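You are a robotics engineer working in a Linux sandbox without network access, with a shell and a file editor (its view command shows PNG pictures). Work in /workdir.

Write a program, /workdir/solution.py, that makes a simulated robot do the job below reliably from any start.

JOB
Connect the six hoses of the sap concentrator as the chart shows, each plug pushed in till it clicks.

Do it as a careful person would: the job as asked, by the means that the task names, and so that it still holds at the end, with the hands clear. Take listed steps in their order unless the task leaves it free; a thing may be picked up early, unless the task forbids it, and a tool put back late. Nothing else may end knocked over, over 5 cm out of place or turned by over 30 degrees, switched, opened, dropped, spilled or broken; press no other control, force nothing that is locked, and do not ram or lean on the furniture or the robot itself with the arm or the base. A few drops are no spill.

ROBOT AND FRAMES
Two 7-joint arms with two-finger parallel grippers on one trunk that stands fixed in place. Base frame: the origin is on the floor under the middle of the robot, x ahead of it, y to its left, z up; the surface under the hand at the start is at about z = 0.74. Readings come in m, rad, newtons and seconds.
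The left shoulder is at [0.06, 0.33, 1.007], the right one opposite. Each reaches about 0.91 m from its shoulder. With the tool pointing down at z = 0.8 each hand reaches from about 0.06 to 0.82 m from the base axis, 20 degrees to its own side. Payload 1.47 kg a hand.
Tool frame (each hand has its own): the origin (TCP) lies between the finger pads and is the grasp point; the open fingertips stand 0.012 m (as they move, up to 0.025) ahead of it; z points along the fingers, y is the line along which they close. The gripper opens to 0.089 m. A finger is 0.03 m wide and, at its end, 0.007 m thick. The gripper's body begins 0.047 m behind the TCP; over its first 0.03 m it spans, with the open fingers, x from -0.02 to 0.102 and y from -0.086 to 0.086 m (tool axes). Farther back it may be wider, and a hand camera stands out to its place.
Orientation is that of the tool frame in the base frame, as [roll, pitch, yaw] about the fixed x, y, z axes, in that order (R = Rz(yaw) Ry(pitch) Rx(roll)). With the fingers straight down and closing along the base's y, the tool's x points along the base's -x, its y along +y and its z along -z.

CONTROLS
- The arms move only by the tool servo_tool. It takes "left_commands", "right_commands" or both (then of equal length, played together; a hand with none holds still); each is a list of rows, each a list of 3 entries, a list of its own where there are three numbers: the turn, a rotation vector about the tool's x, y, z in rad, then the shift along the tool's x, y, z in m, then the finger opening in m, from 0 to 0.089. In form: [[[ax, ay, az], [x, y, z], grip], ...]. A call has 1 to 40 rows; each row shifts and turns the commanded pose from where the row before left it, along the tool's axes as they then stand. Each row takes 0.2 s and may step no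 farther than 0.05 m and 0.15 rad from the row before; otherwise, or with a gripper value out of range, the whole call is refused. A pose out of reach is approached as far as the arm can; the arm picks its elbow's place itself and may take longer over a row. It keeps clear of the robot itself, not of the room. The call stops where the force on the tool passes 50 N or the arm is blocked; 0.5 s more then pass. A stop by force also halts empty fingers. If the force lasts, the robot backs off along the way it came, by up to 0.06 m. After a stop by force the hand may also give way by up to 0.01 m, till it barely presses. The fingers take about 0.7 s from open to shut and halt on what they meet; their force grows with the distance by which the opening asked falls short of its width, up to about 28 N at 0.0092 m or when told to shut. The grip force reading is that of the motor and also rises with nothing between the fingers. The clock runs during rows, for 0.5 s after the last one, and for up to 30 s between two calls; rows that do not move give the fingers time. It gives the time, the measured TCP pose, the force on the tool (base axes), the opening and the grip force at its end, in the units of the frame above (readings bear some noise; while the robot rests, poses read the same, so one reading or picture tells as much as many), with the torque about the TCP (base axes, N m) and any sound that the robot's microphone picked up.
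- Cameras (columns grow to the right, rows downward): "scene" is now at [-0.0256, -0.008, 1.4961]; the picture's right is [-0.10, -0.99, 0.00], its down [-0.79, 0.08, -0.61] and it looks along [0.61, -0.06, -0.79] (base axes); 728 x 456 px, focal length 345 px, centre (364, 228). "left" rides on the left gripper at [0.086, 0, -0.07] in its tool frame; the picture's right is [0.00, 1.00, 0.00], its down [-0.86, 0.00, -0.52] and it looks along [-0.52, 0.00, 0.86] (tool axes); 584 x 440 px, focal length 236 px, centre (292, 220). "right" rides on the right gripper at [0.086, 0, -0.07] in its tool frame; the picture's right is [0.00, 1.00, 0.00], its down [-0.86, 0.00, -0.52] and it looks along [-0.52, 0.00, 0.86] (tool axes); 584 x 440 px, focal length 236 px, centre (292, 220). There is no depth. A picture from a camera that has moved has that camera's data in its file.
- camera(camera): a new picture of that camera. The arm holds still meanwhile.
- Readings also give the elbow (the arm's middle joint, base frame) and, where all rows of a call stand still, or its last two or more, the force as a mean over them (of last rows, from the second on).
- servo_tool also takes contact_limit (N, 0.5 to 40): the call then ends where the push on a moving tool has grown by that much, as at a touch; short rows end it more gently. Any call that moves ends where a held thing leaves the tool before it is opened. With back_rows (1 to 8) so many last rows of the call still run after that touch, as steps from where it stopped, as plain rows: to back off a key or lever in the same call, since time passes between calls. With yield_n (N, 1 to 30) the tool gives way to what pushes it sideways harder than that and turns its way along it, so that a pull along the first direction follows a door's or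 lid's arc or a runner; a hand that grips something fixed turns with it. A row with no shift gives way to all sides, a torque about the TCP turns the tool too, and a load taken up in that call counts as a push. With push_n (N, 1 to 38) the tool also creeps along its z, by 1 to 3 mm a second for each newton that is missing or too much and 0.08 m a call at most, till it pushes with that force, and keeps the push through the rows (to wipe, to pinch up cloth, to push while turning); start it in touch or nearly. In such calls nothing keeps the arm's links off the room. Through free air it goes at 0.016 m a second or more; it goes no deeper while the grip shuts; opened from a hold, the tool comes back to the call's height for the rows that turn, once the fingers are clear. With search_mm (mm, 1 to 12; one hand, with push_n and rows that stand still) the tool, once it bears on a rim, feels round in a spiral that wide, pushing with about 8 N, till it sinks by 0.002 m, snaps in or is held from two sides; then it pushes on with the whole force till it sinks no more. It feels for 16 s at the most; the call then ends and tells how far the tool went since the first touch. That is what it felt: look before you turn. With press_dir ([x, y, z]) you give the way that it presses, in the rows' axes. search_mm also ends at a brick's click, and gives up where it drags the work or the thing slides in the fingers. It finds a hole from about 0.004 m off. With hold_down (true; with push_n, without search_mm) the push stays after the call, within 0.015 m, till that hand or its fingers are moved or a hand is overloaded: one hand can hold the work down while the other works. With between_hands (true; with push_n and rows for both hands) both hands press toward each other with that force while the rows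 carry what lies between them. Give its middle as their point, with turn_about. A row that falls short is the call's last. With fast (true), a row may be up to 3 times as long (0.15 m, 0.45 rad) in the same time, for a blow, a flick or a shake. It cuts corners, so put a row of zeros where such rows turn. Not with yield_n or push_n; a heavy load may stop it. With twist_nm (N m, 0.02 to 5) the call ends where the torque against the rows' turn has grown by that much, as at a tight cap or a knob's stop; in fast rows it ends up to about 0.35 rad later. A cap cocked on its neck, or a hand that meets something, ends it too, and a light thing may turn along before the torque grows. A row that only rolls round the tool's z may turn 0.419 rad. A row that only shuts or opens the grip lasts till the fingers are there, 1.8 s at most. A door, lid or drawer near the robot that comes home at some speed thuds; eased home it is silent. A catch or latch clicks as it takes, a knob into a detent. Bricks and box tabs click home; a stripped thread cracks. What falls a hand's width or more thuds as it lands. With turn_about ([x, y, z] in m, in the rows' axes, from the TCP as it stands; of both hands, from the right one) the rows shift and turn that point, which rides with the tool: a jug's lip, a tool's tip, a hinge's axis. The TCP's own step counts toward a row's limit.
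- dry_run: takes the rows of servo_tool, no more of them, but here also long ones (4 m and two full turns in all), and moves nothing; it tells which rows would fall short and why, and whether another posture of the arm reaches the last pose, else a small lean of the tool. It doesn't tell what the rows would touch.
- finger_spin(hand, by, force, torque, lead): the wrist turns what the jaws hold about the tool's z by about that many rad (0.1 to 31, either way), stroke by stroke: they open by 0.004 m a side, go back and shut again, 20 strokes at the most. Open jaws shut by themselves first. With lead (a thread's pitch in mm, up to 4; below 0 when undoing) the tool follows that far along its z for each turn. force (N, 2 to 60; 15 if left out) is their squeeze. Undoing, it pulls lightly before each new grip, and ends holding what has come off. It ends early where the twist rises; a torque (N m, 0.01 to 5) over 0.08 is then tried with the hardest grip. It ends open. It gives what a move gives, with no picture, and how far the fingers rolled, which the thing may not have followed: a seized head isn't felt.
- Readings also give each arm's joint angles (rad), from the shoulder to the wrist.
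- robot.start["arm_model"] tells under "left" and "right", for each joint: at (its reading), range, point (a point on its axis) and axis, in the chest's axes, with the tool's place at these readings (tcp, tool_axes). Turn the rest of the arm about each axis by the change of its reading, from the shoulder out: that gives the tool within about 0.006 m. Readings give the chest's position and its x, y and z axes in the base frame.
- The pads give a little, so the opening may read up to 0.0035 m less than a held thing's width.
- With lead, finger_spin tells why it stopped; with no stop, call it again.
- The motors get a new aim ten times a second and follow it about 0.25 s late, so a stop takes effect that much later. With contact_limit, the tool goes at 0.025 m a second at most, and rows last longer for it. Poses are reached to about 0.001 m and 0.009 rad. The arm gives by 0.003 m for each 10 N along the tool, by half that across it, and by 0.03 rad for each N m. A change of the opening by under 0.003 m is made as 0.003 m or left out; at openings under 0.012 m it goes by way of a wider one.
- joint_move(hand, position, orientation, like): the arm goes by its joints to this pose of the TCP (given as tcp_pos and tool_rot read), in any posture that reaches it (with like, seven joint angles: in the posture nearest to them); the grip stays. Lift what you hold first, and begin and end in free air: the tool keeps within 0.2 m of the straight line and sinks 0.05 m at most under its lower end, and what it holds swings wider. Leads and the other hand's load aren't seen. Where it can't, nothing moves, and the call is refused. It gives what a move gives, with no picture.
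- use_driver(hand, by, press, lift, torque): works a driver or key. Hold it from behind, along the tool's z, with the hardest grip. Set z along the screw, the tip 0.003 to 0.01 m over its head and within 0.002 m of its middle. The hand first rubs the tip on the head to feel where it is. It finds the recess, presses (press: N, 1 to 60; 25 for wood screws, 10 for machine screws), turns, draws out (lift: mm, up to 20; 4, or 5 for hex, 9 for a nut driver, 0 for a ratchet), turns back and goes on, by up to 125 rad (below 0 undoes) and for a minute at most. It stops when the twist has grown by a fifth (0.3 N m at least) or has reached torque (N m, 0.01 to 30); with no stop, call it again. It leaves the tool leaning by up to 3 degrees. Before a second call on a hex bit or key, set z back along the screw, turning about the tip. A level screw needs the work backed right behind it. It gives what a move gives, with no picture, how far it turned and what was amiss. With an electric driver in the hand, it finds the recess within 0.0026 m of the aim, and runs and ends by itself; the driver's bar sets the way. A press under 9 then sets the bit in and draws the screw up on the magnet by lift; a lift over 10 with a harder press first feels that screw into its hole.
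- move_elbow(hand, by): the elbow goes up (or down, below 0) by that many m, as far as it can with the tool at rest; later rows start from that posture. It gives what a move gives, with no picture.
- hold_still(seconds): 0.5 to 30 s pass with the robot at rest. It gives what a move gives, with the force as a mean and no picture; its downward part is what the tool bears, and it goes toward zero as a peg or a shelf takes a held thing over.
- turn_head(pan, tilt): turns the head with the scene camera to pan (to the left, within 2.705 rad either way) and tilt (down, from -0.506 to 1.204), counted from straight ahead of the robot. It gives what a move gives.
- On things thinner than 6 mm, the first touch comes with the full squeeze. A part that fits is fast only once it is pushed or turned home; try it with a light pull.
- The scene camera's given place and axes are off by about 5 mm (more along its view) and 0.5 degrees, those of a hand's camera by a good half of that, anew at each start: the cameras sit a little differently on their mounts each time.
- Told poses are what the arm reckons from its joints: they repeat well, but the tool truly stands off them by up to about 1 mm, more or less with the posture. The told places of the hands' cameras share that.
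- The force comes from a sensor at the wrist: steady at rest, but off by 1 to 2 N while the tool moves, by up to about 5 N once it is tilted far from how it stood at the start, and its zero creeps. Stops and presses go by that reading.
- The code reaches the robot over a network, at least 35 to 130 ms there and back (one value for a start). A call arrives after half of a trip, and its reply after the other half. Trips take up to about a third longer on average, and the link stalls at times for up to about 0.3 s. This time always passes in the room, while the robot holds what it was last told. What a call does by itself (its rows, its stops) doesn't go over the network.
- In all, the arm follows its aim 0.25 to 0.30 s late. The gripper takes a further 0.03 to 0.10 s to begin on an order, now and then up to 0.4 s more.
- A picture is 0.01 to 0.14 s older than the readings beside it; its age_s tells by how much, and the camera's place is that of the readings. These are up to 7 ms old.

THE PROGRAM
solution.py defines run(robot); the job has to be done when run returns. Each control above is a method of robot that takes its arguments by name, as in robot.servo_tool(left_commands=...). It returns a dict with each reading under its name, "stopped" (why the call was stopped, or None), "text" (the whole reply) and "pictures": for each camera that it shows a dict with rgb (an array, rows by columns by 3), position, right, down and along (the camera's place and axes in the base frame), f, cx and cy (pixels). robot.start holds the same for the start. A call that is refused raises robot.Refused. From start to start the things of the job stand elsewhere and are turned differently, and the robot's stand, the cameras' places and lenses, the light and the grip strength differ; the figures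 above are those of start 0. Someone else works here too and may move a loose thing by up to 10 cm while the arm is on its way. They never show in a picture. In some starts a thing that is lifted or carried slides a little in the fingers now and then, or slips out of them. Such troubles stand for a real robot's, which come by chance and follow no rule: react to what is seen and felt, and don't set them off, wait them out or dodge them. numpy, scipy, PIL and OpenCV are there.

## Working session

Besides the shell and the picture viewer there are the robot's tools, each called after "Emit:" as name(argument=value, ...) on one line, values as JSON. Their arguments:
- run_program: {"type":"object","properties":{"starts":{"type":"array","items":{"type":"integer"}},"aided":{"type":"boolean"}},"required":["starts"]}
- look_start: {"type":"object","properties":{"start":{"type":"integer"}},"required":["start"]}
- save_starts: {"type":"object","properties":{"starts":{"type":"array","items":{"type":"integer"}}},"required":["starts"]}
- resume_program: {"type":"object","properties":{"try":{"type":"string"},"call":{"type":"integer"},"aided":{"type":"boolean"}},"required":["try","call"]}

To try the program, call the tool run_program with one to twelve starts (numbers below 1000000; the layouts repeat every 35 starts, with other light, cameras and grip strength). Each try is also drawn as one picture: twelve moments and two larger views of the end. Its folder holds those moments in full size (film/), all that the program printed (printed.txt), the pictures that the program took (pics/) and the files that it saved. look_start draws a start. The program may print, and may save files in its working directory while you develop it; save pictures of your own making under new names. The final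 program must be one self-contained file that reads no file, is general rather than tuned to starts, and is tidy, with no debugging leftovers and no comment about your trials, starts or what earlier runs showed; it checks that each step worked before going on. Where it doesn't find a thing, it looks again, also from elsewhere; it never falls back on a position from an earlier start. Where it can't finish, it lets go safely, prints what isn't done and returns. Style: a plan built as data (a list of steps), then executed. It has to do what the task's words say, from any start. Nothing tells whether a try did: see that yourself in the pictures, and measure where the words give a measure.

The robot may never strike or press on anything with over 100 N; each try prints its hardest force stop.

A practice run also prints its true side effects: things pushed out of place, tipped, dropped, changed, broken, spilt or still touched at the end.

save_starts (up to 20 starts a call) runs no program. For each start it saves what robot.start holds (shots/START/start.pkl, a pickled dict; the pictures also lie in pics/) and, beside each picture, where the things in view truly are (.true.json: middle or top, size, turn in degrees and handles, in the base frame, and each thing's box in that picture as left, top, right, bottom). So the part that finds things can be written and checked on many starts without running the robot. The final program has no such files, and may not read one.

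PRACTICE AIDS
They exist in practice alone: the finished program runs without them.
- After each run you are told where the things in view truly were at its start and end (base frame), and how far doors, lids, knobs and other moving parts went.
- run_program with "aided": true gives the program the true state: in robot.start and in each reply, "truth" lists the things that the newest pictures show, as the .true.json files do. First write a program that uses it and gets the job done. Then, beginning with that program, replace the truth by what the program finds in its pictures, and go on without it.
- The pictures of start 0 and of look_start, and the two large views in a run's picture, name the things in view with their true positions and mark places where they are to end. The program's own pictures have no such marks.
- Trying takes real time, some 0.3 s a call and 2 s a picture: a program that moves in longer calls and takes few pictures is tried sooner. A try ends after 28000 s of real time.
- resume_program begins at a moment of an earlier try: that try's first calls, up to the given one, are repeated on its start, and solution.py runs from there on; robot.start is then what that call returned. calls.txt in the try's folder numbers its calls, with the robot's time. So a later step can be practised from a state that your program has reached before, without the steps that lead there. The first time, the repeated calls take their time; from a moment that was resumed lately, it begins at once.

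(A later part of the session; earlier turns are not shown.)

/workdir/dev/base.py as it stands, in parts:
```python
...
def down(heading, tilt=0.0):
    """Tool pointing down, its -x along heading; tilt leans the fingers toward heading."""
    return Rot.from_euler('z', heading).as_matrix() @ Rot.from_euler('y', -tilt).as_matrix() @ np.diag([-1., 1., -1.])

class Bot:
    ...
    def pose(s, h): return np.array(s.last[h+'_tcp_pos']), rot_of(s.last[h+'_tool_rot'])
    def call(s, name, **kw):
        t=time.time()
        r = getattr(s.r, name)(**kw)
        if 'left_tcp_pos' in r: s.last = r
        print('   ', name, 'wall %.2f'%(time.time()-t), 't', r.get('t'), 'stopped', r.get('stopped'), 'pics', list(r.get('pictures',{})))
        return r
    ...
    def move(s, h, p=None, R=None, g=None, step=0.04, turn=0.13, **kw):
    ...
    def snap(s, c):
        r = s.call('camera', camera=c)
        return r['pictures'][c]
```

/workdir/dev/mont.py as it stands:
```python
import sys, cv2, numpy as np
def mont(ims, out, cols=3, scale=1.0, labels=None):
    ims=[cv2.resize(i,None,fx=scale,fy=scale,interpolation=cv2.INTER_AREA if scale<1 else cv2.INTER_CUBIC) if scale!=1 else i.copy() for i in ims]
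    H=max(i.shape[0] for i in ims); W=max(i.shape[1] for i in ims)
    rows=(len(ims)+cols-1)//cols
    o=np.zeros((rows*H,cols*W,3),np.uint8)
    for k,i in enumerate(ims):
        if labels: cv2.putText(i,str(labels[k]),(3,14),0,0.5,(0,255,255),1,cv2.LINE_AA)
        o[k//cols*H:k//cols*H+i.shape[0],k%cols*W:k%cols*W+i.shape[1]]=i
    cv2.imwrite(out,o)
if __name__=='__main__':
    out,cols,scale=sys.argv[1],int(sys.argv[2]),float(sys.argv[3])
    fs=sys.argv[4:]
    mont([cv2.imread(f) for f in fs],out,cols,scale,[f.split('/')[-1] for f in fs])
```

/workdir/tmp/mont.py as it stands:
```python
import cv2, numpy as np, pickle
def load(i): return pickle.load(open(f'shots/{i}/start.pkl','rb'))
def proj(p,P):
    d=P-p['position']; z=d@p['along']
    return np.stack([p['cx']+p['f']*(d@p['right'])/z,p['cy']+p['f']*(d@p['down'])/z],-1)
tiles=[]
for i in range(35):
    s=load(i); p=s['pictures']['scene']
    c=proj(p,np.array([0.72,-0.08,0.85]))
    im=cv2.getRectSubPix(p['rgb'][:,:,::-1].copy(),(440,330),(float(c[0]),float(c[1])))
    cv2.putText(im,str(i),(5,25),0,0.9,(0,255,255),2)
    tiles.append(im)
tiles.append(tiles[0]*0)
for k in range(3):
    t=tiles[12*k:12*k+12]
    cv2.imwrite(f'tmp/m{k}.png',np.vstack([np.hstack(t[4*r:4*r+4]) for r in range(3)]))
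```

View /workdir/tmp/m0.png

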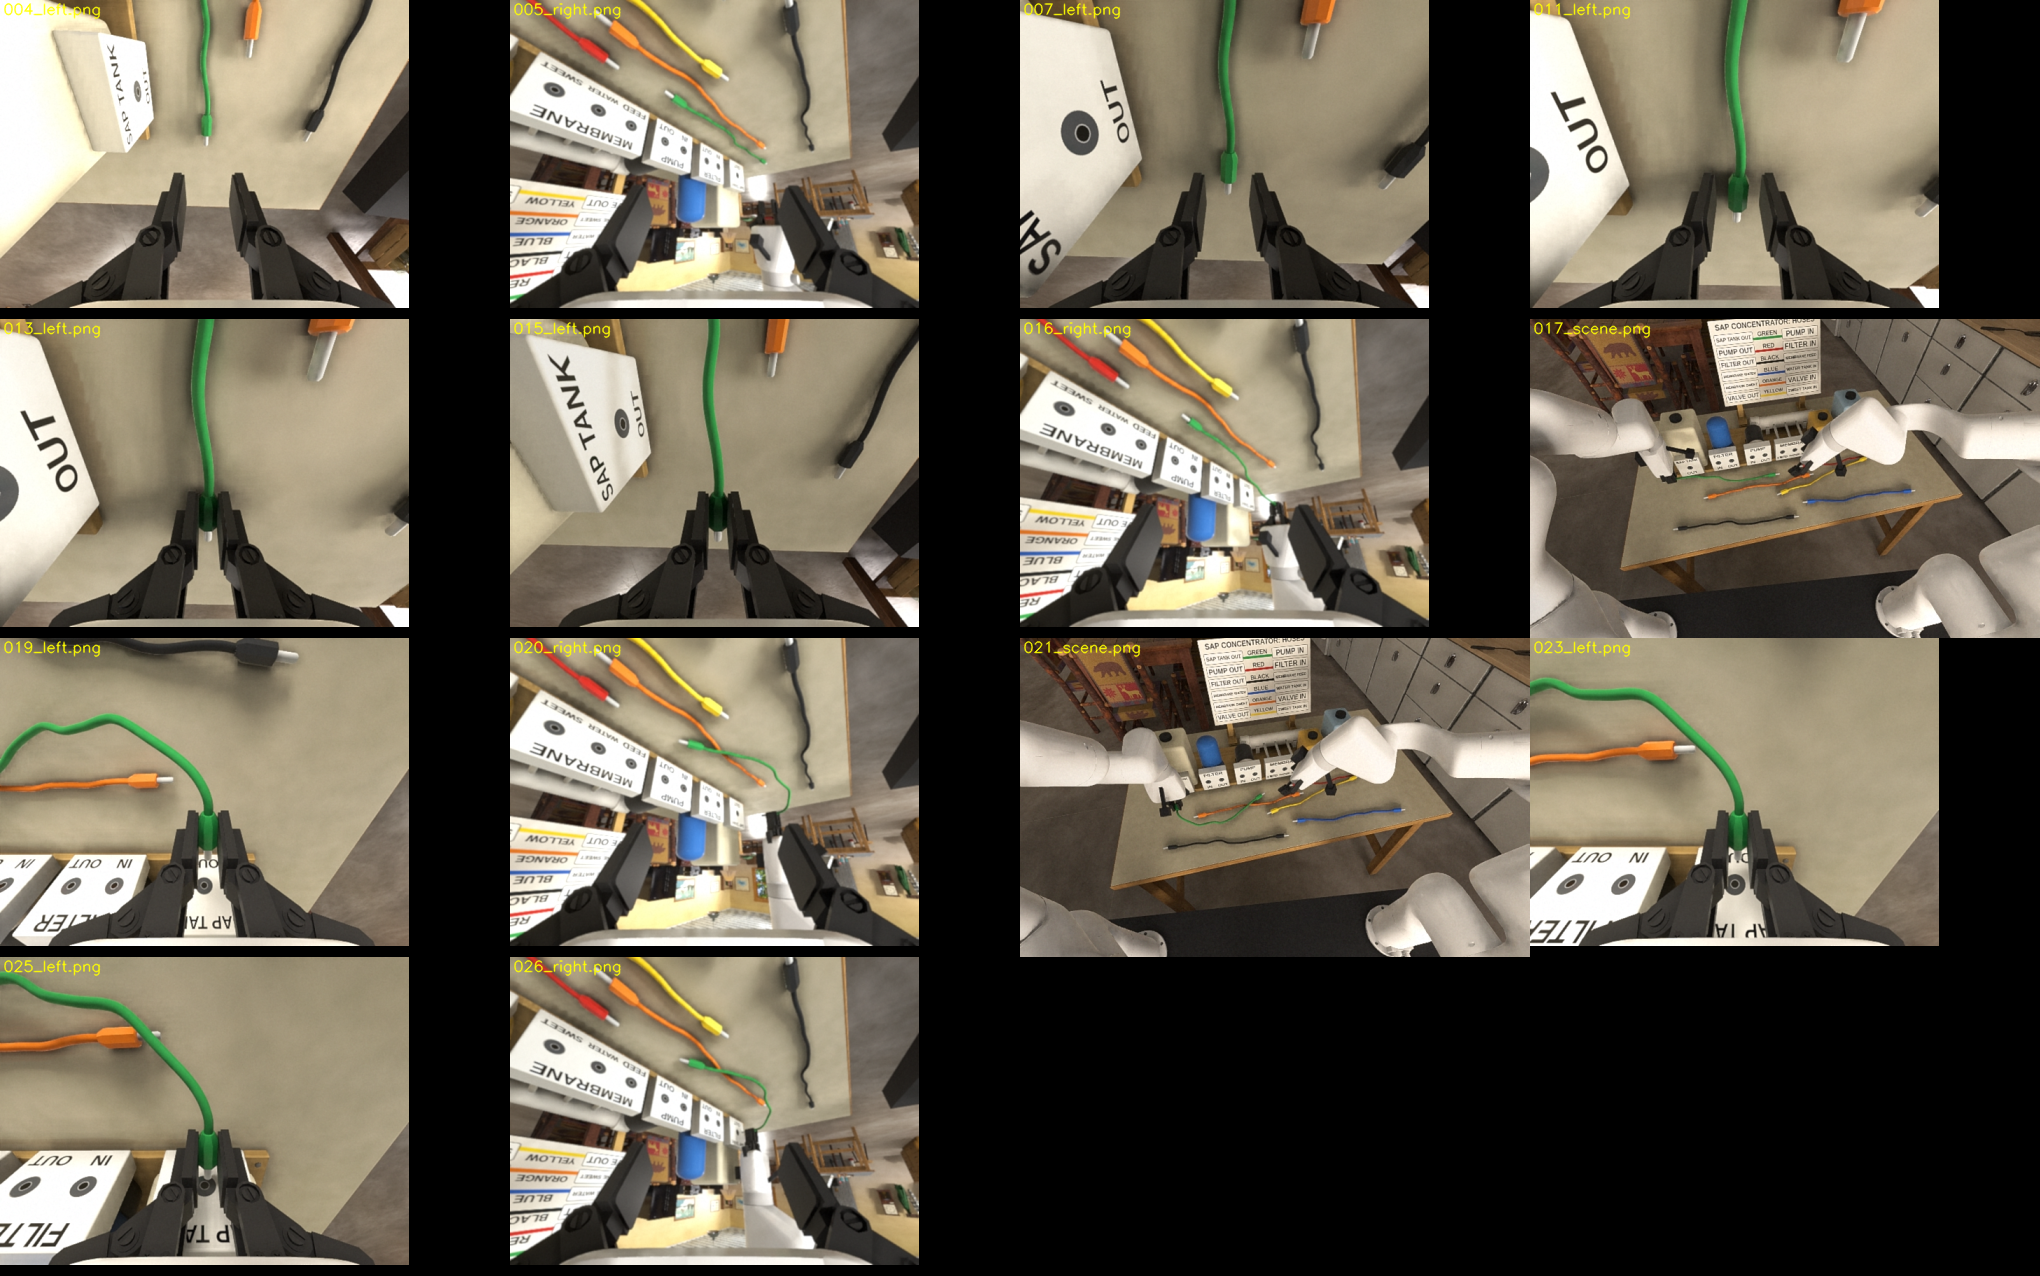

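```bash
cd /workdir && python3 -c "
import sys; sys.path.insert(0,'dev')
from mont import mont
import cv2
fs=['011','013','015','019','023','025']
mont([cv2.imread(f'runs/005_start0/pics/{f}_left.png')[225:385,247:347] for f in fs],'tmp/z0.png',6,3.2,fs)
"
cat > dev/e3.py <<'E'
def run(robot):
    b=Bot(robot); b.grip['left']=0.0
    H=np.radians(7.4); n=np.array([np.cos(H),np.sin(H),0]); S=np.array([0.5892,0.2905,0.8005])
    def tr():
        r=b.call('camera',camera='left'); print([ (t['centre'],t['tilt']) for t in r['truth'] if 'green hose plug' in t['name']])
    r=b.move('left',S-n*0.045+[0,0,0.022],down(H)); tr()
    for i in range(8):
        r=b.move('left',S-n*(0.036-i*0.003)+[0,0,0.022],down(H),step=0.002,contact_limit=15); print([l for l in r['text'].split('\n') if 'sound' in l or 'heard' in l or 'click' in l], r['left_ft_torque']); tr()
    print(r['text'])
    r=b.move('left',g=0.028); tr()
    p,R=b.pose('left')
    b.move('left',p-n*0.01+[0,0,0.06]); tr()
    b.move('left',p-n*0.1+[0,0,0.12]); tr(); b.snap('scene')
E
cat dev/base.py dev/e3.py > solution.py; tail -3 runs/005_start0/calls.txt
```

```text
22 21.5 s servo_tool
23 21.6 s camera
24 21.7 s camera
```

View /workdir/tmp/z0.png

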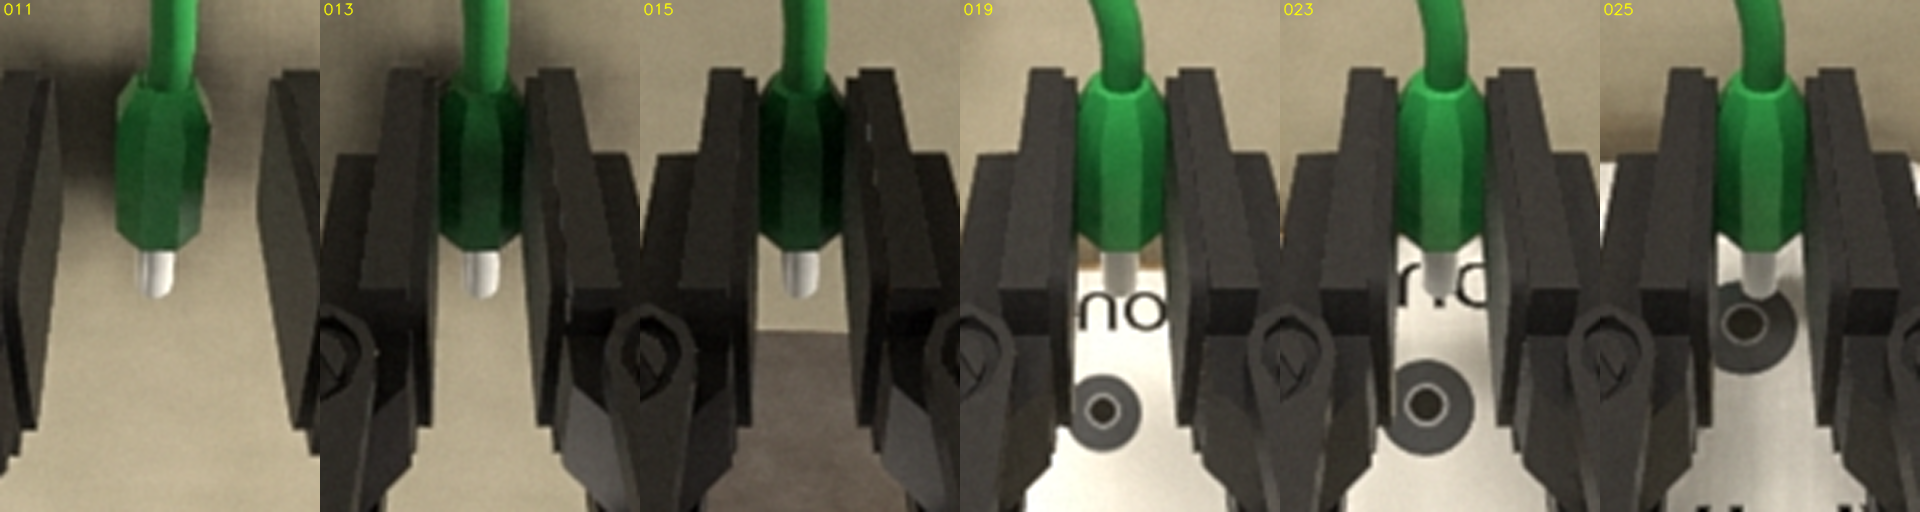

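Emit:
resume_program(try="runs/005_start0", call=24, aided=true)

```text
start 0: the program ran to its end; ended at 39 s after 25 calls; force stops 0; side effects: none; picture: runs/006_start0/film.png
truly, at the start (base frame, m): green hose middle [0.541, 0.151, 0.744]; green hose plug middle [0.514, 0.338, 0.747], turned 10.0 degrees; green hose plug middle [0.569, -0.035, 0.747], turned 9.0 degrees; red hose middle [0.617, -0.334, 0.744]; red hose plug middle [0.6, -0.147, 0.747], turned 7.0 degrees; red hose plug middle [0.634, -0.522, 0.747], turned 7.0 degrees; black hose middle [0.372, 0.117, 0.744]; black hose plug middle [0.369, 0.305, 0.747], turned 2.0 degrees; black hose plug middle [0.375, -0.072, 0.747], turned 2.0 degrees; blue hose middle [0.434, -0.328, 0.744]; blue hose plug middle [0.43, -0.14, 0.747], turned 3.0 degrees; blue hose plug middle [0.439, -0.517, 0.747], turned 3.0 degrees; orange hose middle [0.519, 0.032, 0.744]; orange hose plug middle [0.487, 0.218, 0.747], turned 12.0 degrees; orange hose plug middle [0.551, -0.154, 0.747], turned 12.0 degrees; yellow hose middle [0.546, -0.224, 0.744]
truly, at the end (base frame, m): green hose middle [0.494, 0.154, 0.75]; green hose plug middle [0.558, 0.308, 0.747], turned -57.0 degrees; green hose plug middle [0.553, -0.008, 0.747], turned -138.0 degrees; red hose middle [0.617, -0.334, 0.744]; red hose plug middle [0.6, -0.147, 0.747], turned 7.0 degrees; black hose middle [0.372, 0.117, 0.744]; black hose plug middle [0.369, 0.305, 0.747], turned 2.0 degrees; black hose plug middle [0.375, -0.072, 0.747], turned 2.0 degrees; blue hose middle [0.434, -0.328, 0.744]; blue hose plug middle [0.43, -0.14, 0.747], turned 3.0 degrees; blue hose plug middle [0.439, -0.517, 0.747], turned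 3.0 degrees; orange hose middle [0.519, 0.032, 0.744]; orange hose plug middle [0.487, 0.218, 0.747], turned 10.0 degrees; orange hose plug middle [0.551, -0.154, 0.747], turned 10.0 degrees; yellow hose middle [0.546, -0.224, 0.744]; yellow hose plug middle [0.48, -0.048, 0.747], turned 24.0 degrees
([0.554, -0.008, 0.748], 86)]
    servo_tool wall 2.97 t 34.9 stopped stopped in row 5 (left hand): the force on the tool changed by as much as was asked; the commanded pose now lies on the row's line, as far along as the tool got pics []
      at [0.5584, 0.2861, 0.8218] [3.141, 0.003, -3.014] q [0.461, 0.325, -0.386, 2.105, 0.178, 0.738, -3.053] F [-1.3, 0.0, -0.3] w 0.0139 27.2
[] [0.01, 0.01, 0.03]
    camera wall 0.66 t None stopped None pics ['left']
[([0.568, 0.287, 0.8], 91), ([0.554, -0.008, 0.748], 86)]
t: 34.9
left_tcp_pos: [0.5584, 0.2861, 0.8218]
left_tool_rot: [3.141, 0.003, -3.014]
left_contact_force: [-1.3, 0.0, -0.3]
left_ft_torque: [0.01, 0.01, 0.03]
left_grip_width: 0.0139
left_grasp_force: 27.2
left_joint angles: [0.461, 0.325, -0.386, 2.105, 0.178, 0.738, -3.053]
left_elbow: [0.1938, 0.2861, 1.2689]
right_tcp_pos: [0.4501, -0.1001, 0.9497]
right_tool_rot: [-3.14, 0.597, -2.096]
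right_contact_force: [-0.3, -0.1, -0.1]
right_ft_torque: [0.01, -0.04, -0.03]
right_grip_width: 0.0888
right_grasp_force: 0.0
right_joint angles: [1.724, -0.935, -1.285, 2.532, -1.025, 0.609, -3.058]
right_elbow: [0.1439, -0.5469, 1.193]
left joints allow a turn about the tool's z of: [0.0, -6.283]
chest position: [-0.0, -0.0001, 1.007]
chest axes: [[1.0, 0.0, 0.0], [0.0, 1.0, 0.0], [0.0, 0.0, 1.0]]
head pan, tilt: [-0.105, 0.915]
stopped in row 5 (left hand): the force on the tool changed by as much as was asked; the commanded pose now lies on the row's line, as far along as the tool got
    servo_tool wall 1.63 t 36.0 stopped None pics []
      at [0.5588, 0.2862, 0.8221] [3.141, 0.003, -3.014] q [0.461, 0.325, -0.386, 2.105, 0.178, 0.74, -3.053] F [0.0, 0.1, 0.1] w 0.0281 0.2
    camera wall 0.51 t None stopped None pics ['left']
[([0.56, 0.307, 0.747], 89), ([0.554, -0.007, 0.748], 86)]
    servo_tool wall 1.73 t 37.2 stopped None pics []
      at [0.5481, 0.2854, 0.8821] [3.141, 0.005, -3.014] q [0.48, 0.178, -0.401, 2.098, 0.089, 0.876, -2.988] F [-0.1, -0.2, -0.2] w 0.0281 0.1
    camera wall 0.48 t None stopped None pics ['left']
[([0.558, 0.308, 0.747], 90), ([0.553, -0.008, 0.747], 86)]
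    servo_tool wall 0.91 t 38.5 stopped None pics []
      at [0.4598, 0.2729, 0.9418] [-3.141, 0.014, -3.014] q [0.515, -0.213, -0.354, 2.332, -0.091, 0.998, -2.798] F [-0.1, -0.3, -0.5] w 0.0281 0.1
    camera wall 0.49 t None stopped None pics ['left']
[([0.558, 0.308, 0.747], 90), ([0.553, -0.008, 0.747], 86)]
    camera wall 0.46 t None stopped None pics ['scene']
```

```bash
cd /workdir && grep -vE "camera wall" runs/006_start0/printed.txt | cut -c1-170 | head -38; python3 -c "
import sys,glob; sys.path.insert(0,'dev')
from mont import mont
import cv2
fs=sorted(glob.glob('runs/006_start0/pics/*_left.png'))
print(fs)
mont([cv2.imread(f)[235:355,252:342] for f in fs[-12:-3]],'tmp/z0.png',5,4,[f[-12:] for f in fs[-12:-3]])
"
```

```text
    servo_tool wall 1.44 t 22.5 stopped None pics []
      at [0.5443, 0.2849, 0.8223] [3.136, 0.0, -3.014] q [0.55, 0.295, -0.468, 2.157, 0.19, 0.731, -3.056] F [0.2, -0.1, -0.1] w 0.0139 27.9
[([0.554, 0.286, 0.801], 90), ([0.554, -0.007, 0.748], 86)]
    servo_tool wall 3.09 t 24.3 stopped None pics []
      at [0.5537, 0.2852, 0.8227] [-3.136, -0.002, -3.014] q [0.483, 0.314, -0.408, 2.121, 0.188, 0.742, -3.061] F [0.0, -0.2, -0.1] w 0.0139 27.4
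[] [0.02, -0.01, 0.0]
[([0.563, 0.287, 0.801], 90), ([0.554, -0.007, 0.748], 86)]
    servo_tool wall 1.88 t 25.4 stopped None pics []
      at [0.5561, 0.2864, 0.8227] [3.138, 0.0, -3.012] q [0.487, 0.321, -0.41, 2.11, 0.182, 0.744, -3.053] F [0.0, -0.3, -0.1] w 0.0139 28.2
[] [0.04, -0.01, 0.0]
[([0.566, 0.288, 0.801], 90), ([0.554, -0.008, 0.748], 86)]
    servo_tool wall 1.84 t 26.6 stopped None pics []
      at [0.5582, 0.2872, 0.822] [-3.136, 0.003, -3.014] q [0.475, 0.325, -0.405, 2.108, 0.195, 0.738, -3.068] F [-2.2, -0.4, -0.7] w 0.0139 27.8
[] [-0.04, 0.04, 0.0]
[([0.568, 0.288, 0.8], 90), ([0.554, -0.008, 0.748], 86)]
    servo_tool wall 1.53 t 27.9 stopped None pics []
      at [0.5585, 0.2869, 0.8222] [3.138, -0.007, -3.014] q [0.478, 0.333, -0.407, 2.093, 0.187, 0.757, -3.058] F [-11.8, -0.3, 3.5] w 0.0139 28.6
[] [-0.03, 0.12, 0.03]
[([0.568, 0.288, 0.8], 89), ([0.554, -0.008, 0.748], 86)]
    servo_tool wall 2.76 t 29.7 stopped stopped in row 4 (left hand): the force on the tool changed by as much as was asked; the commanded pose now lies on the row's line
      at [0.5587, 0.2864, 0.8214] [3.14, -0.007, -3.005] q [0.473, 0.333, -0.401, 2.093, 0.187, 0.757, -3.051] F [-2.6, 0.1, 0.7] w 0.0139 28.6
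[] [0.01, 0.06, 0.02]
[([0.568, 0.288, 0.8], 90), ([0.554, -0.008, 0.748], 86)]
    servo_tool wall 2.42 t 31.3 stopped stopped in row 5 (left hand): the force on the tool changed by as much as was asked; the commanded pose now lies on the row's line
      at [0.5585, 0.2868, 0.8222] [-3.136, 0.002, -3.014] q [0.466, 0.325, -0.394, 2.105, 0.188, 0.74, -3.063] F [-1.7, 0.0, -0.1] w 0.0139 27.5
[] [0.0, 0.01, 0.02]
[([0.568, 0.288, 0.8], 91), ([0.554, -0.008, 0.748], 86)]
    servo_tool wall 2.58 t 33.1 stopped stopped in row 5 (left hand): the force on the tool changed by as much as was asked; the commanded pose now lies on the row's line
      at [0.5584, 0.2863, 0.8218] [3.14, 0.003, -3.014] q [0.466, 0.325, -0.391, 2.105, 0.178, 0.738, -3.051] F [-1.0, -0.1, -0.1] w 0.0139 27.6
[] [0.03, 0.04, 0.02]
[([0.568, 0.288, 0.8], 91), ([0.554, -0.008, 0.748], 86)]
    servo_tool wall 2.97 t 34.9 stopped stopped in row 5 (left hand): the force on the tool changed by as much as was asked; the commanded pose now lies on the row's line
      at [0.5584, 0.2861, 0.8218] [3.141, 0.003, -3.014] q [0.461, 0.325, -0.386, 2.105, 0.178, 0.738, -3.053] F [-1.3, 0.0, -0.3] w 0.0139 27.2
[] [0.01, 0.01, 0.03]
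[([0.568, 0.287, 0.8], 91), ([0.554, -0.008, 0.748], 86)]
t: 34.9
left_tcp_pos: [0.5584, 0.2861, 0.8218]
left_tool_rot: [3.141, 0.003, -3.014]
['runs/006_start0/pics/030_left.png', 'runs/006_start0/pics/033_left.png', 'runs/006_start0/pics/035_left.png', 'runs/006_start0/pics/037_left.png', 'runs/006_start0/pics/039_left.png', 'runs/006_start0/pics/042_left.png', 'runs/006_start0/pics/044_left.png', 'runs/006_start0/pics/046_left.png', 'runs/006_start0/pics/049_left.png', 'runs/006_start0/pics/051_left.png', 'runs/006_start0/pics/053_left.png', 'runs/006_start0/pics/055_left.png']
```

View /workdir/tmp/z0.png

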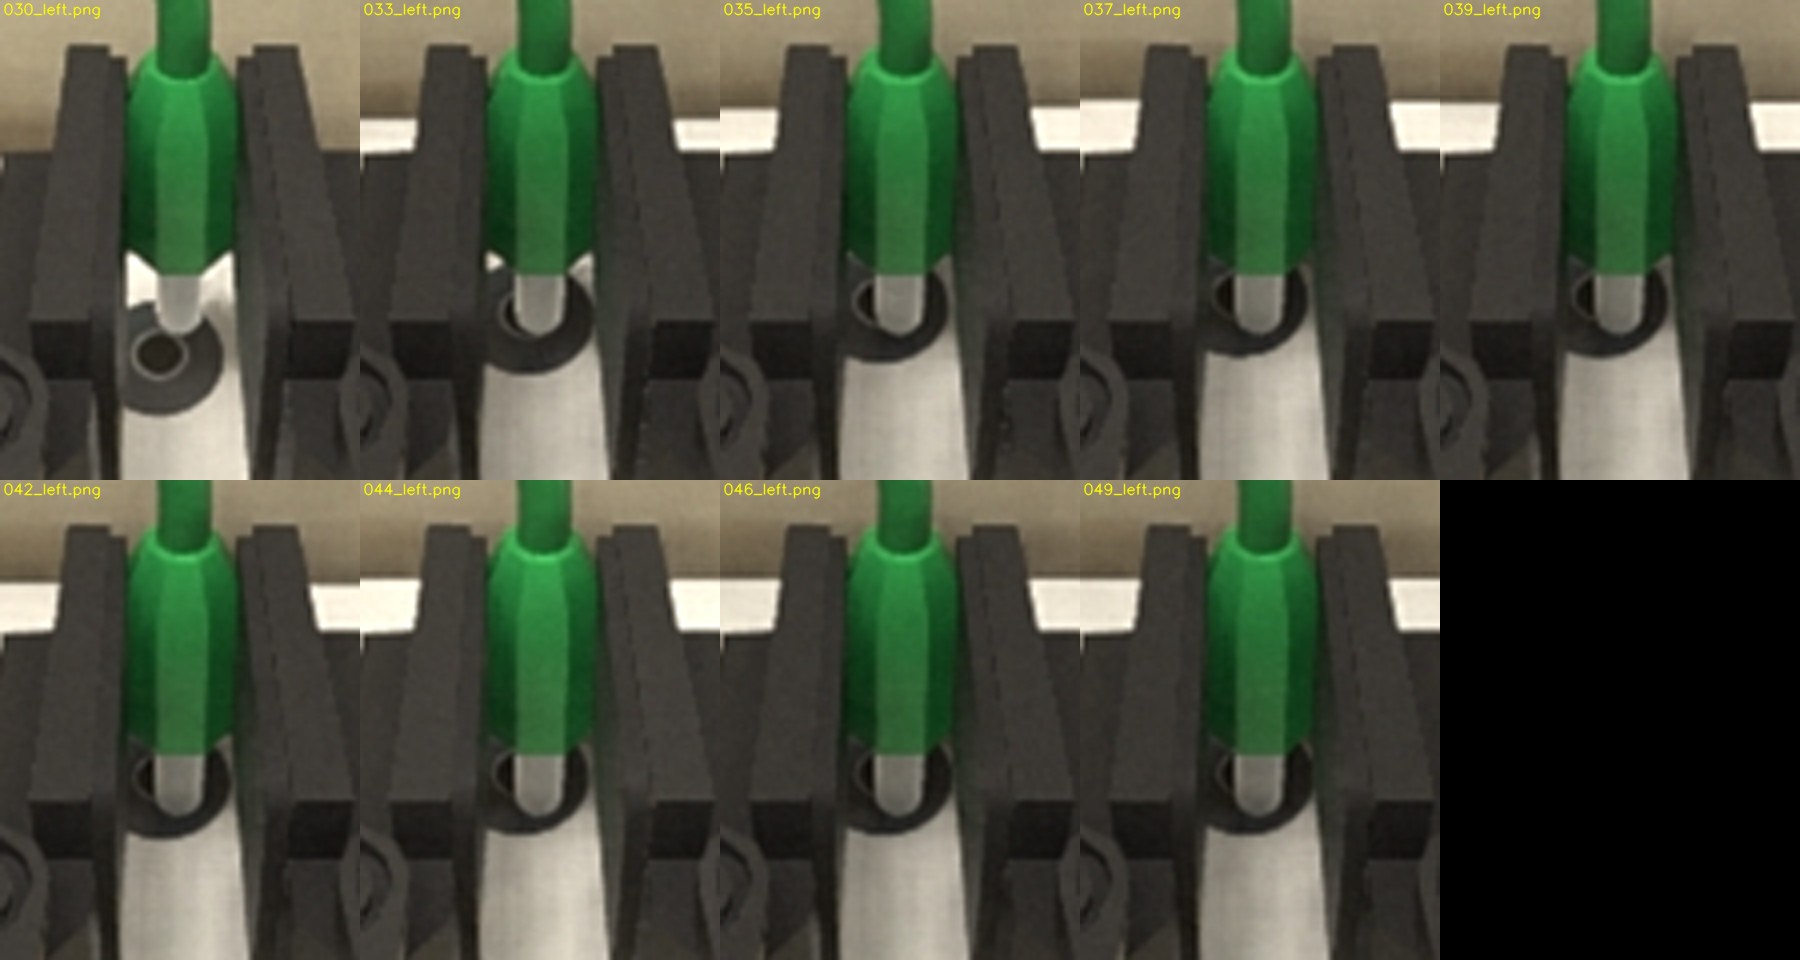

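```bash
cd /workdir && cat > dev/base.py <<'E'
import time, pickle
import numpy as np, cv2
from scipy.spatial.transform import Rotation as Rot

def rot_of(rpy): return Rot.from_euler('xyz', rpy).as_matrix()
def rpy_of(R): return [float(v) for v in Rot.from_matrix(R).as_euler('xyz')]
def down(heading, tilt=0.0):
    """Tool pointing down, its -x along heading; tilt leans the fingers toward heading."""
    return Rot.from_euler('z', heading).as_matrix() @ Rot.from_euler('y', -tilt).as_matrix() @ np.diag([-1., 1., -1.])
KNOWN=('t','stopped','text','pictures','truth','chest position','chest axes','head pan, tilt')
class Bot:
    def __init__(s, robot):
        s.r = robot; s.last = robot.start
        if 'left_tcp_pos' not in s.last: s.last=robot.hold_still(seconds=0.5)
        s.grip = {h: s.last[h+'_grip_width'] for h in ('left','right')}
        s.cmd={h:s.pose(h) for h in ('left','right')}
    def pose(s, h): return np.array(s.last[h+'_tcp_pos']), rot_of(s.last[h+'_tool_rot'])
    def call(s, name, **kw):
        t=time.time()
        r = getattr(s.r, name)(**kw)
        if 'left_tcp_pos' in r: s.last = r
        if name!='camera': print('   ', name, 'wall %.2f'%(time.time()-t), 't', r.get('t'), 'stopped', (r.get('stopped') or '')[:90], {k:v for k,v in r.items() if k not in KNOWN and not k.startswith(('left','right','stopped'))})
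        return r
    def rows(s, p0, R0, p1, R1, g, step=0.04, turn=0.13):
        w = Rot.from_matrix(R0.T@R1).as_rotvec()
        n = max(1, int(np.ceil(max(np.linalg.norm(p1-p0)/step, np.linalg.norm(w)/turn))))
        out=[]; R=R0
        for i in range(n):
            out.append([list(map(float,w/n)), list(map(float,R.T@(p1-p0)/n)), float(min(g,0.089))])
            R = R@Rot.from_rotvec(w/n).as_matrix()
        return out
    def show(s,h):
        r=s.last
        print('      at', r[h+'_tcp_pos'], 'err', np.round((s.pose(h)[0]-s.cmd[h][0])*1000,1), r[h+'_tool_rot'], 'q7', r[h+'_joint angles'][6], 'F', r[h+'_contact_force'], 'w', r[h+'_grip_width'], r[h+'_grasp_force'])
    def move(s, h, p=None, R=None, g=None, step=0.04, turn=0.13, **kw):
        p0,R0 = s.cmd[h]
        if g is not None: s.grip[h]=g
        p1=p0 if p is None else np.array(p,float); R1=R0 if R is None else R
        rows = s.rows(p0,R0,p1,R1,s.grip[h],step,turn)
        s.cmd[h]=(p1,R1)
        while rows:
            r = s.call('servo_tool', **{h+'_commands':rows[:40]}, **kw); rows=rows[40:]
            if r['stopped']: 
                s.cmd[h]=(s.pose(h)[0],R1)
                break
        s.show(h)
        return r
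    def snap(s, c):
        r = s.call('camera', camera=c)
        if 'truth' in r and getattr(s,'watch',None): print('      truth',[ (t['centre'],t['tilt']) for t in r['truth'] if s.watch+' hose plug' in t['name']])
        return r['pictures'][c]
E
cat > dev/e3.py <<'E'
def run(robot):
    b=Bot(robot); b.grip['left']=0.0; b.watch='green'
    H=np.radians(7.4); n=np.array([np.cos(H),np.sin(H),0]); S=np.array([0.5895,0.2888,0.7985])
    r=b.move('left',S-n*0.040+[0,0,0.022],down(H)); b.snap('left')
    for i in range(9):
        r=b.move('left',S-n*(0.034-i*0.003)+[0,0,0.022],down(H),step=0.002,contact_limit=35); b.snap('left')
    print(r['text'])
    r=b.move('left',g=0.028); b.snap('left')
    p,R=b.pose('left')
    b.move('left',p-n*0.01+[0,0,0.06]); b.snap('left')
    b.move('left',p-n*0.1+[0,0,0.12]); b.snap('left'); b.snap('scene')
E
cat dev/base.py dev/e3.py > solution.py
```

```text
(no output)
```

Emit:
resume_program(try="runs/005_start0", call=22, aided=true)

```text
start 0: the program ran to its end; ended at 38 s after 27 calls; force stops 0; side effects: none; picture: runs/007_start0/film.png
truly, at the start (base frame, m): green hose middle [0.541, 0.151, 0.744]; green hose plug middle [0.514, 0.338, 0.747], turned 10.0 degrees; green hose plug middle [0.569, -0.035, 0.747], turned 9.0 degrees; red hose middle [0.617, -0.334, 0.744]; red hose plug middle [0.6, -0.147, 0.747], turned 7.0 degrees; red hose plug middle [0.634, -0.522, 0.747], turned 7.0 degrees; black hose middle [0.372, 0.117, 0.744]; black hose plug middle [0.369, 0.305, 0.747], turned 2.0 degrees; black hose plug middle [0.375, -0.072, 0.747], turned 2.0 degrees; blue hose middle [0.434, -0.328, 0.744]; blue hose plug middle [0.43, -0.14, 0.747], turned 3.0 degrees; blue hose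 plug middle [0.439, -0.517, 0.747], turned 3.0 degrees; orange hose middle [0.519, 0.032, 0.744]; orange hose plug middle [0.487, 0.218, 0.747], turned 12.0 degrees; orange hose plug middle [0.551, -0.154, 0.747], turned 12.0 degrees; yellow hose middle [0.546, -0.224, 0.744]
truly, at the end (base frame, m): green hose middle [0.502, 0.155, 0.761]; green hose plug middle [0.579, 0.287, 0.795], turned -3.0 degrees; green hose plug middle [0.554, -0.008, 0.748], turned -135.0 degrees; red hose middle [0.617, -0.334, 0.744]; red hose plug middle [0.6, -0.147, 0.747], turned 7.0 degrees; black hose middle [0.372, 0.117, 0.744]; black hose plug middle [0.369, 0.305, 0.747], turned 2.0 degrees; black hose plug middle [0.375, -0.072, 0.747], turned 2.0 degrees; blue hose middle [0.434, -0.328, 0.744]; blue hose plug middle [0.43, -0.14, 0.747], turned 3.0 degrees; blue hose plug middle [0.439, -0.517, 0.747], turned 3.0 degrees; orange hose middle [0.519, 0.032, 0.744]; orange hose plug middle [0.487, 0.218, 0.747], turned 10.0 degrees; orange hose plug middle [0.551, -0.154, 0.747], turned 10.0 degrees; yellow hose middle [0.546, -0.224, 0.744]; yellow hose plug middle [0.48, -0.048, 0.747], turned 24.0 degrees
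[-5.8 -1.1 -2. ] [3.14, -0.014, -3.016] q7 -3.07 F [-10.8, -2.4, 0.4] w 0.0139 27.8
      truth [([0.574, 0.287, 0.796], 89), ([0.554, -0.007, 0.748], 86)]
    servo_tool wall 2.26 t 30.6 stopped  {}
      at [0.5676, 0.2854, 0.8172] err [-6.  -1.3 -3.3] [3.14, 0.012, -3.013] q7 -3.065 F [-15.6, -2.4, -1.0] w 0.0139 28.2
      truth [([0.577, 0.287, 0.796], 91), ([0.554, -0.008, 0.748], 86)]
    servo_tool wall 1.89 t 31.7 stopped  {}
      at [0.5681, 0.2855, 0.8171] err [-8.5 -1.6 -3.4] [3.14, 0.018, -3.012] q7 -3.047 F [-20.9, -2.1, 1.1] w 0.0139 27.2
      truth [([0.578, 0.287, 0.796], 91), ([0.554, -0.008, 0.748], 86)]
    servo_tool wall 1.83 t 32.9 stopped  {}
      at [0.5684, 0.2854, 0.8171] err [-11.2  -2.1  -3.4] [3.14, 0.023, -3.013] q7 -3.047 F [-28.9, -2.5, 4.5] w 0.0139 27.7
      truth [([0.578, 0.287, 0.795], 91), ([0.554, -0.008, 0.748], 86)]
t: 32.9
left_tcp_pos: [0.5684, 0.2854, 0.8171]
left_tool_rot: [3.14, 0.023, -3.013]
left_contact_force: [-28.9, -2.5, 4.5]
left_ft_torque: [0.09, -1.47, 0.08]
left_grip_width: 0.0139
left_grasp_force: 27.7
left_joint angles: [0.433, 0.353, -0.356, 2.084, 0.175, 0.712, -3.047]
left_elbow: [0.2008, 0.2851, 1.2649]
right_tcp_pos: [0.4498, -0.1001, 0.9501]
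right_tool_rot: [-3.14, 0.597, -2.096]
right_contact_force: [-0.1, -0.3, 0.1]
right_ft_torque: [0.04, 0.0, -0.01]
right_grip_width: 0.0888
right_grasp_force: 0.0
right_joint angles: [1.724, -0.935, -1.285, 2.532, -1.025, 0.609, -3.058]
right_elbow: [0.1441, -0.547, 1.1931]
left joints allow a turn about the tool's z of: [0.0, -6.283]
chest position: [-0.0009, 0.0, 1.0069]
chest axes: [[1.0, 0.0, 0.0008], [0.0, 1.0, 0.0001], [-0.0008, -0.0001, 1.0]]
head pan, tilt: [-0.105, 0.915]
    servo_tool wall 2.83 t 34.9 stopped  {}
      at [0.5686, 0.2856, 0.8172] err [-11.   -1.9  -3.3] [3.141, 0.026, -3.011] q7 -3.046 F [-0.2, -0.2, 0.1] w 0.0281 0.0
      truth [([0.579, 0.287, 0.795], 92), ([0.554, -0.008, 0.748], 86)]
    servo_tool wall 0.99 t 36.1 stopped  {}
      at [0.5578, 0.2844, 0.8769] err [-0.9  0.1 -0.3] [-3.138, 0.003, -3.01] q7 -2.995 F [-0.1, -0.1, 0.2] w 0.0281 0.1
      truth [([0.579, 0.287, 0.795], 92), ([0.554, -0.008, 0.748], 86)]
    servo_tool wall 1.20 t 37.6 stopped  {}
      at [0.4691, 0.2722, 0.9368] err [-0.3 -0.5 -0.4] [-3.138, 0.005, -3.012] q7 -2.824 F [-0.2, 0.3, 0.2] w 0.0281 0.1
      truth [([0.579, 0.287, 0.795], 92), ([0.554, -0.008, 0.748], 86)]
      truth [([0.579, 0.287, 0.795], 92), ([0.554, -0.008, 0.748], 86)]
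```

```bash
cd /workdir && cut -c1-200 runs/007_start0/printed.txt | head -36; python3 -c "
import sys,glob; sys.path.insert(0,'dev')
from mont import mont
import cv2
fs=sorted(glob.glob('runs/007_start0/pics/*_left.png'))
mont([cv2.imread(f)[235:355,252:342] for f in fs[-13:-1]],'tmp/z0.png',6,3,[f[-12:] for f in fs[-13:-1]])
"
```

```text
    servo_tool wall 1.92 t 22.3 stopped  {}
      at [0.5498, 0.2833, 0.8196] err [-0.  -0.3 -0.9] [3.138, -0.002, -3.013] q7 -3.061 F [0.0, 0.0, -0.1] w 0.0139 28.1
      truth [([0.559, 0.285, 0.798], 90), ([0.554, -0.007, 0.748], 86)]
    servo_tool wall 2.58 t 23.7 stopped  {}
      at [0.5557, 0.2838, 0.8203] err [-0.1 -0.6 -0.2] [3.138, 0.0, -3.013] q7 -3.067 F [0.1, -0.2, -0.1] w 0.0139 28.3
      truth [([0.565, 0.285, 0.798], 90), ([0.554, -0.007, 0.748], 86)]
    servo_tool wall 2.55 t 24.9 stopped  {}
      at [0.5585, 0.2844, 0.8202] err [-0.3 -0.4 -0.3] [3.138, 0.0, -3.014] q7 -3.054 F [-0.1, -0.1, -0.2] w 0.0139 27.7
      truth [([0.568, 0.286, 0.798], 90), ([0.554, -0.007, 0.748], 86)]
    servo_tool wall 2.24 t 26.0 stopped  {}
      at [0.56, 0.2846, 0.819] err [-1.7 -0.6 -1.5] [3.138, -0.007, -3.014] q7 -3.06 F [-2.7, -1.0, -1.8] w 0.0139 27.8
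      truth [([0.569, 0.286, 0.797], 89), ([0.554, -0.007, 0.748], 86)]
    servo_tool wall 2.32 t 27.1 stopped  {}
      at [0.5626, 0.2849, 0.8186] err [-2.1 -0.7 -1.9] [3.14, -0.007, -3.016] q7 -3.068 F [-3.4, -1.4, -2.7] w 0.0139 27.9
      truth [([0.572, 0.286, 0.796], 89), ([0.554, -0.007, 0.748], 86)]
    servo_tool wall 2.09 t 28.3 stopped  {}
      at [0.5638, 0.2849, 0.8185] err [-3.9 -1.1 -2. ] [3.14, -0.011, -3.014] q7 -3.067 F [-7.4, -1.5, -0.7] w 0.0139 27.5
      truth [([0.573, 0.286, 0.796], 89), ([0.554, -0.007, 0.748], 86)]
    servo_tool wall 1.73 t 29.4 stopped  {}
      at [0.5649, 0.2853, 0.8185] err [-5.8 -1.1 -2. ] [3.14, -0.014, -3.016] q7 -3.07 F [-10.8, -2.4, 0.4] w 0.0139 27.8
      truth [([0.574, 0.287, 0.796], 89), ([0.554, -0.007, 0.748], 86)]
    servo_tool wall 2.26 t 30.6 stopped  {}
      at [0.5676, 0.2854, 0.8172] err [-6.  -1.3 -3.3] [3.14, 0.012, -3.013] q7 -3.065 F [-15.6, -2.4, -1.0] w 0.0139 28.2
      truth [([0.577, 0.287, 0.796], 91), ([0.554, -0.008, 0.748], 86)]
    servo_tool wall 1.89 t 31.7 stopped  {}
      at [0.5681, 0.2855, 0.8171] err [-8.5 -1.6 -3.4] [3.14, 0.018, -3.012] q7 -3.047 F [-20.9, -2.1, 1.1] w 0.0139 27.2
      truth [([0.578, 0.287, 0.796], 91), ([0.554, -0.008, 0.748], 86)]
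    servo_tool wall 1.83 t 32.9 stopped  {}
      at [0.5684, 0.2854, 0.8171] err [-11.2  -2.1  -3.4] [3.14, 0.023, -3.013] q7 -3.047 F [-28.9, -2.5, 4.5] w 0.0139 27.7
      truth [([0.578, 0.287, 0.795], 91), ([0.554, -0.008, 0.748], 86)]
t: 32.9
left_tcp_pos: [0.5684, 0.2854, 0.8171]
left_tool_rot: [3.14, 0.023, -3.013]
left_contact_force: [-28.9, -2.5, 4.5]
left_ft_torque: [0.09, -1.47, 0.08]
left_grip_width: 0.0139
```

View /workdir/tmp/z0.png

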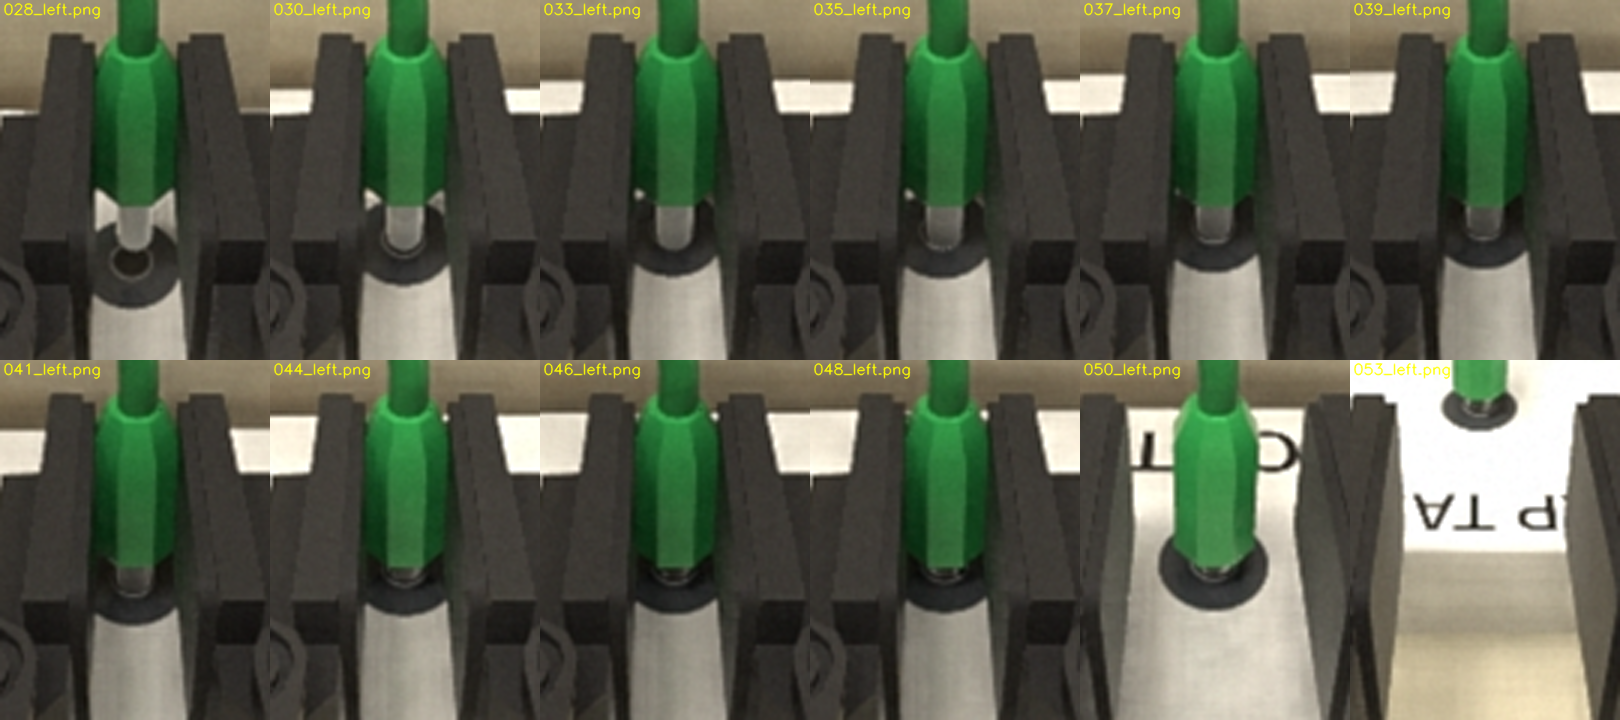

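```bash
cd /workdir && cat > dev/e4.py <<'E'
def run(robot):
    b=Bot(robot)
    H=np.radians(7.4); n=np.array([np.cos(H),np.sin(H),0]); u=np.array([np.sin(H),-np.cos(H),0]); S=np.array([0.5915,0.2888,0.7955])
    b.move('left',[0.35,0.20,1.0],down(0),g=0.014)
    b.move('right',[0.35,-0.18,1.05],down(np.radians(80),np.radians(55)))
    b.snap('right')
    b.move('left',R=down(np.radians(90)))
    b.snap('right')
    b.move('left',g=0.03)
    b.snap('right')
    b.move('left',[0.35,0.35,1.1],down(0),g=0.089)
    b.move('right',[0.45,-0.35,1.1],down(0))
    for p,h in (([0.48,0.45,1.0],-0.5),([0.5,0.25,1.1],0),([0.55,0.0,1.1],0.8),([0.55,0.0,1.0],1.2)):
        b.move('left',p,down(h)); b.snap('left')
    b.move('left',[0.35,0.35,1.1],down(0),g=0.089)
    for p,h in (([0.55,-0.35,1.1],0),([0.55,-0.05,1.1],0),([0.55,-0.55,1.05],0.8)):
        b.move('right',p,down(h)); b.snap('right')
E
cat dev/base.py dev/e4.py > solution.py
```

```text
(no output)
```

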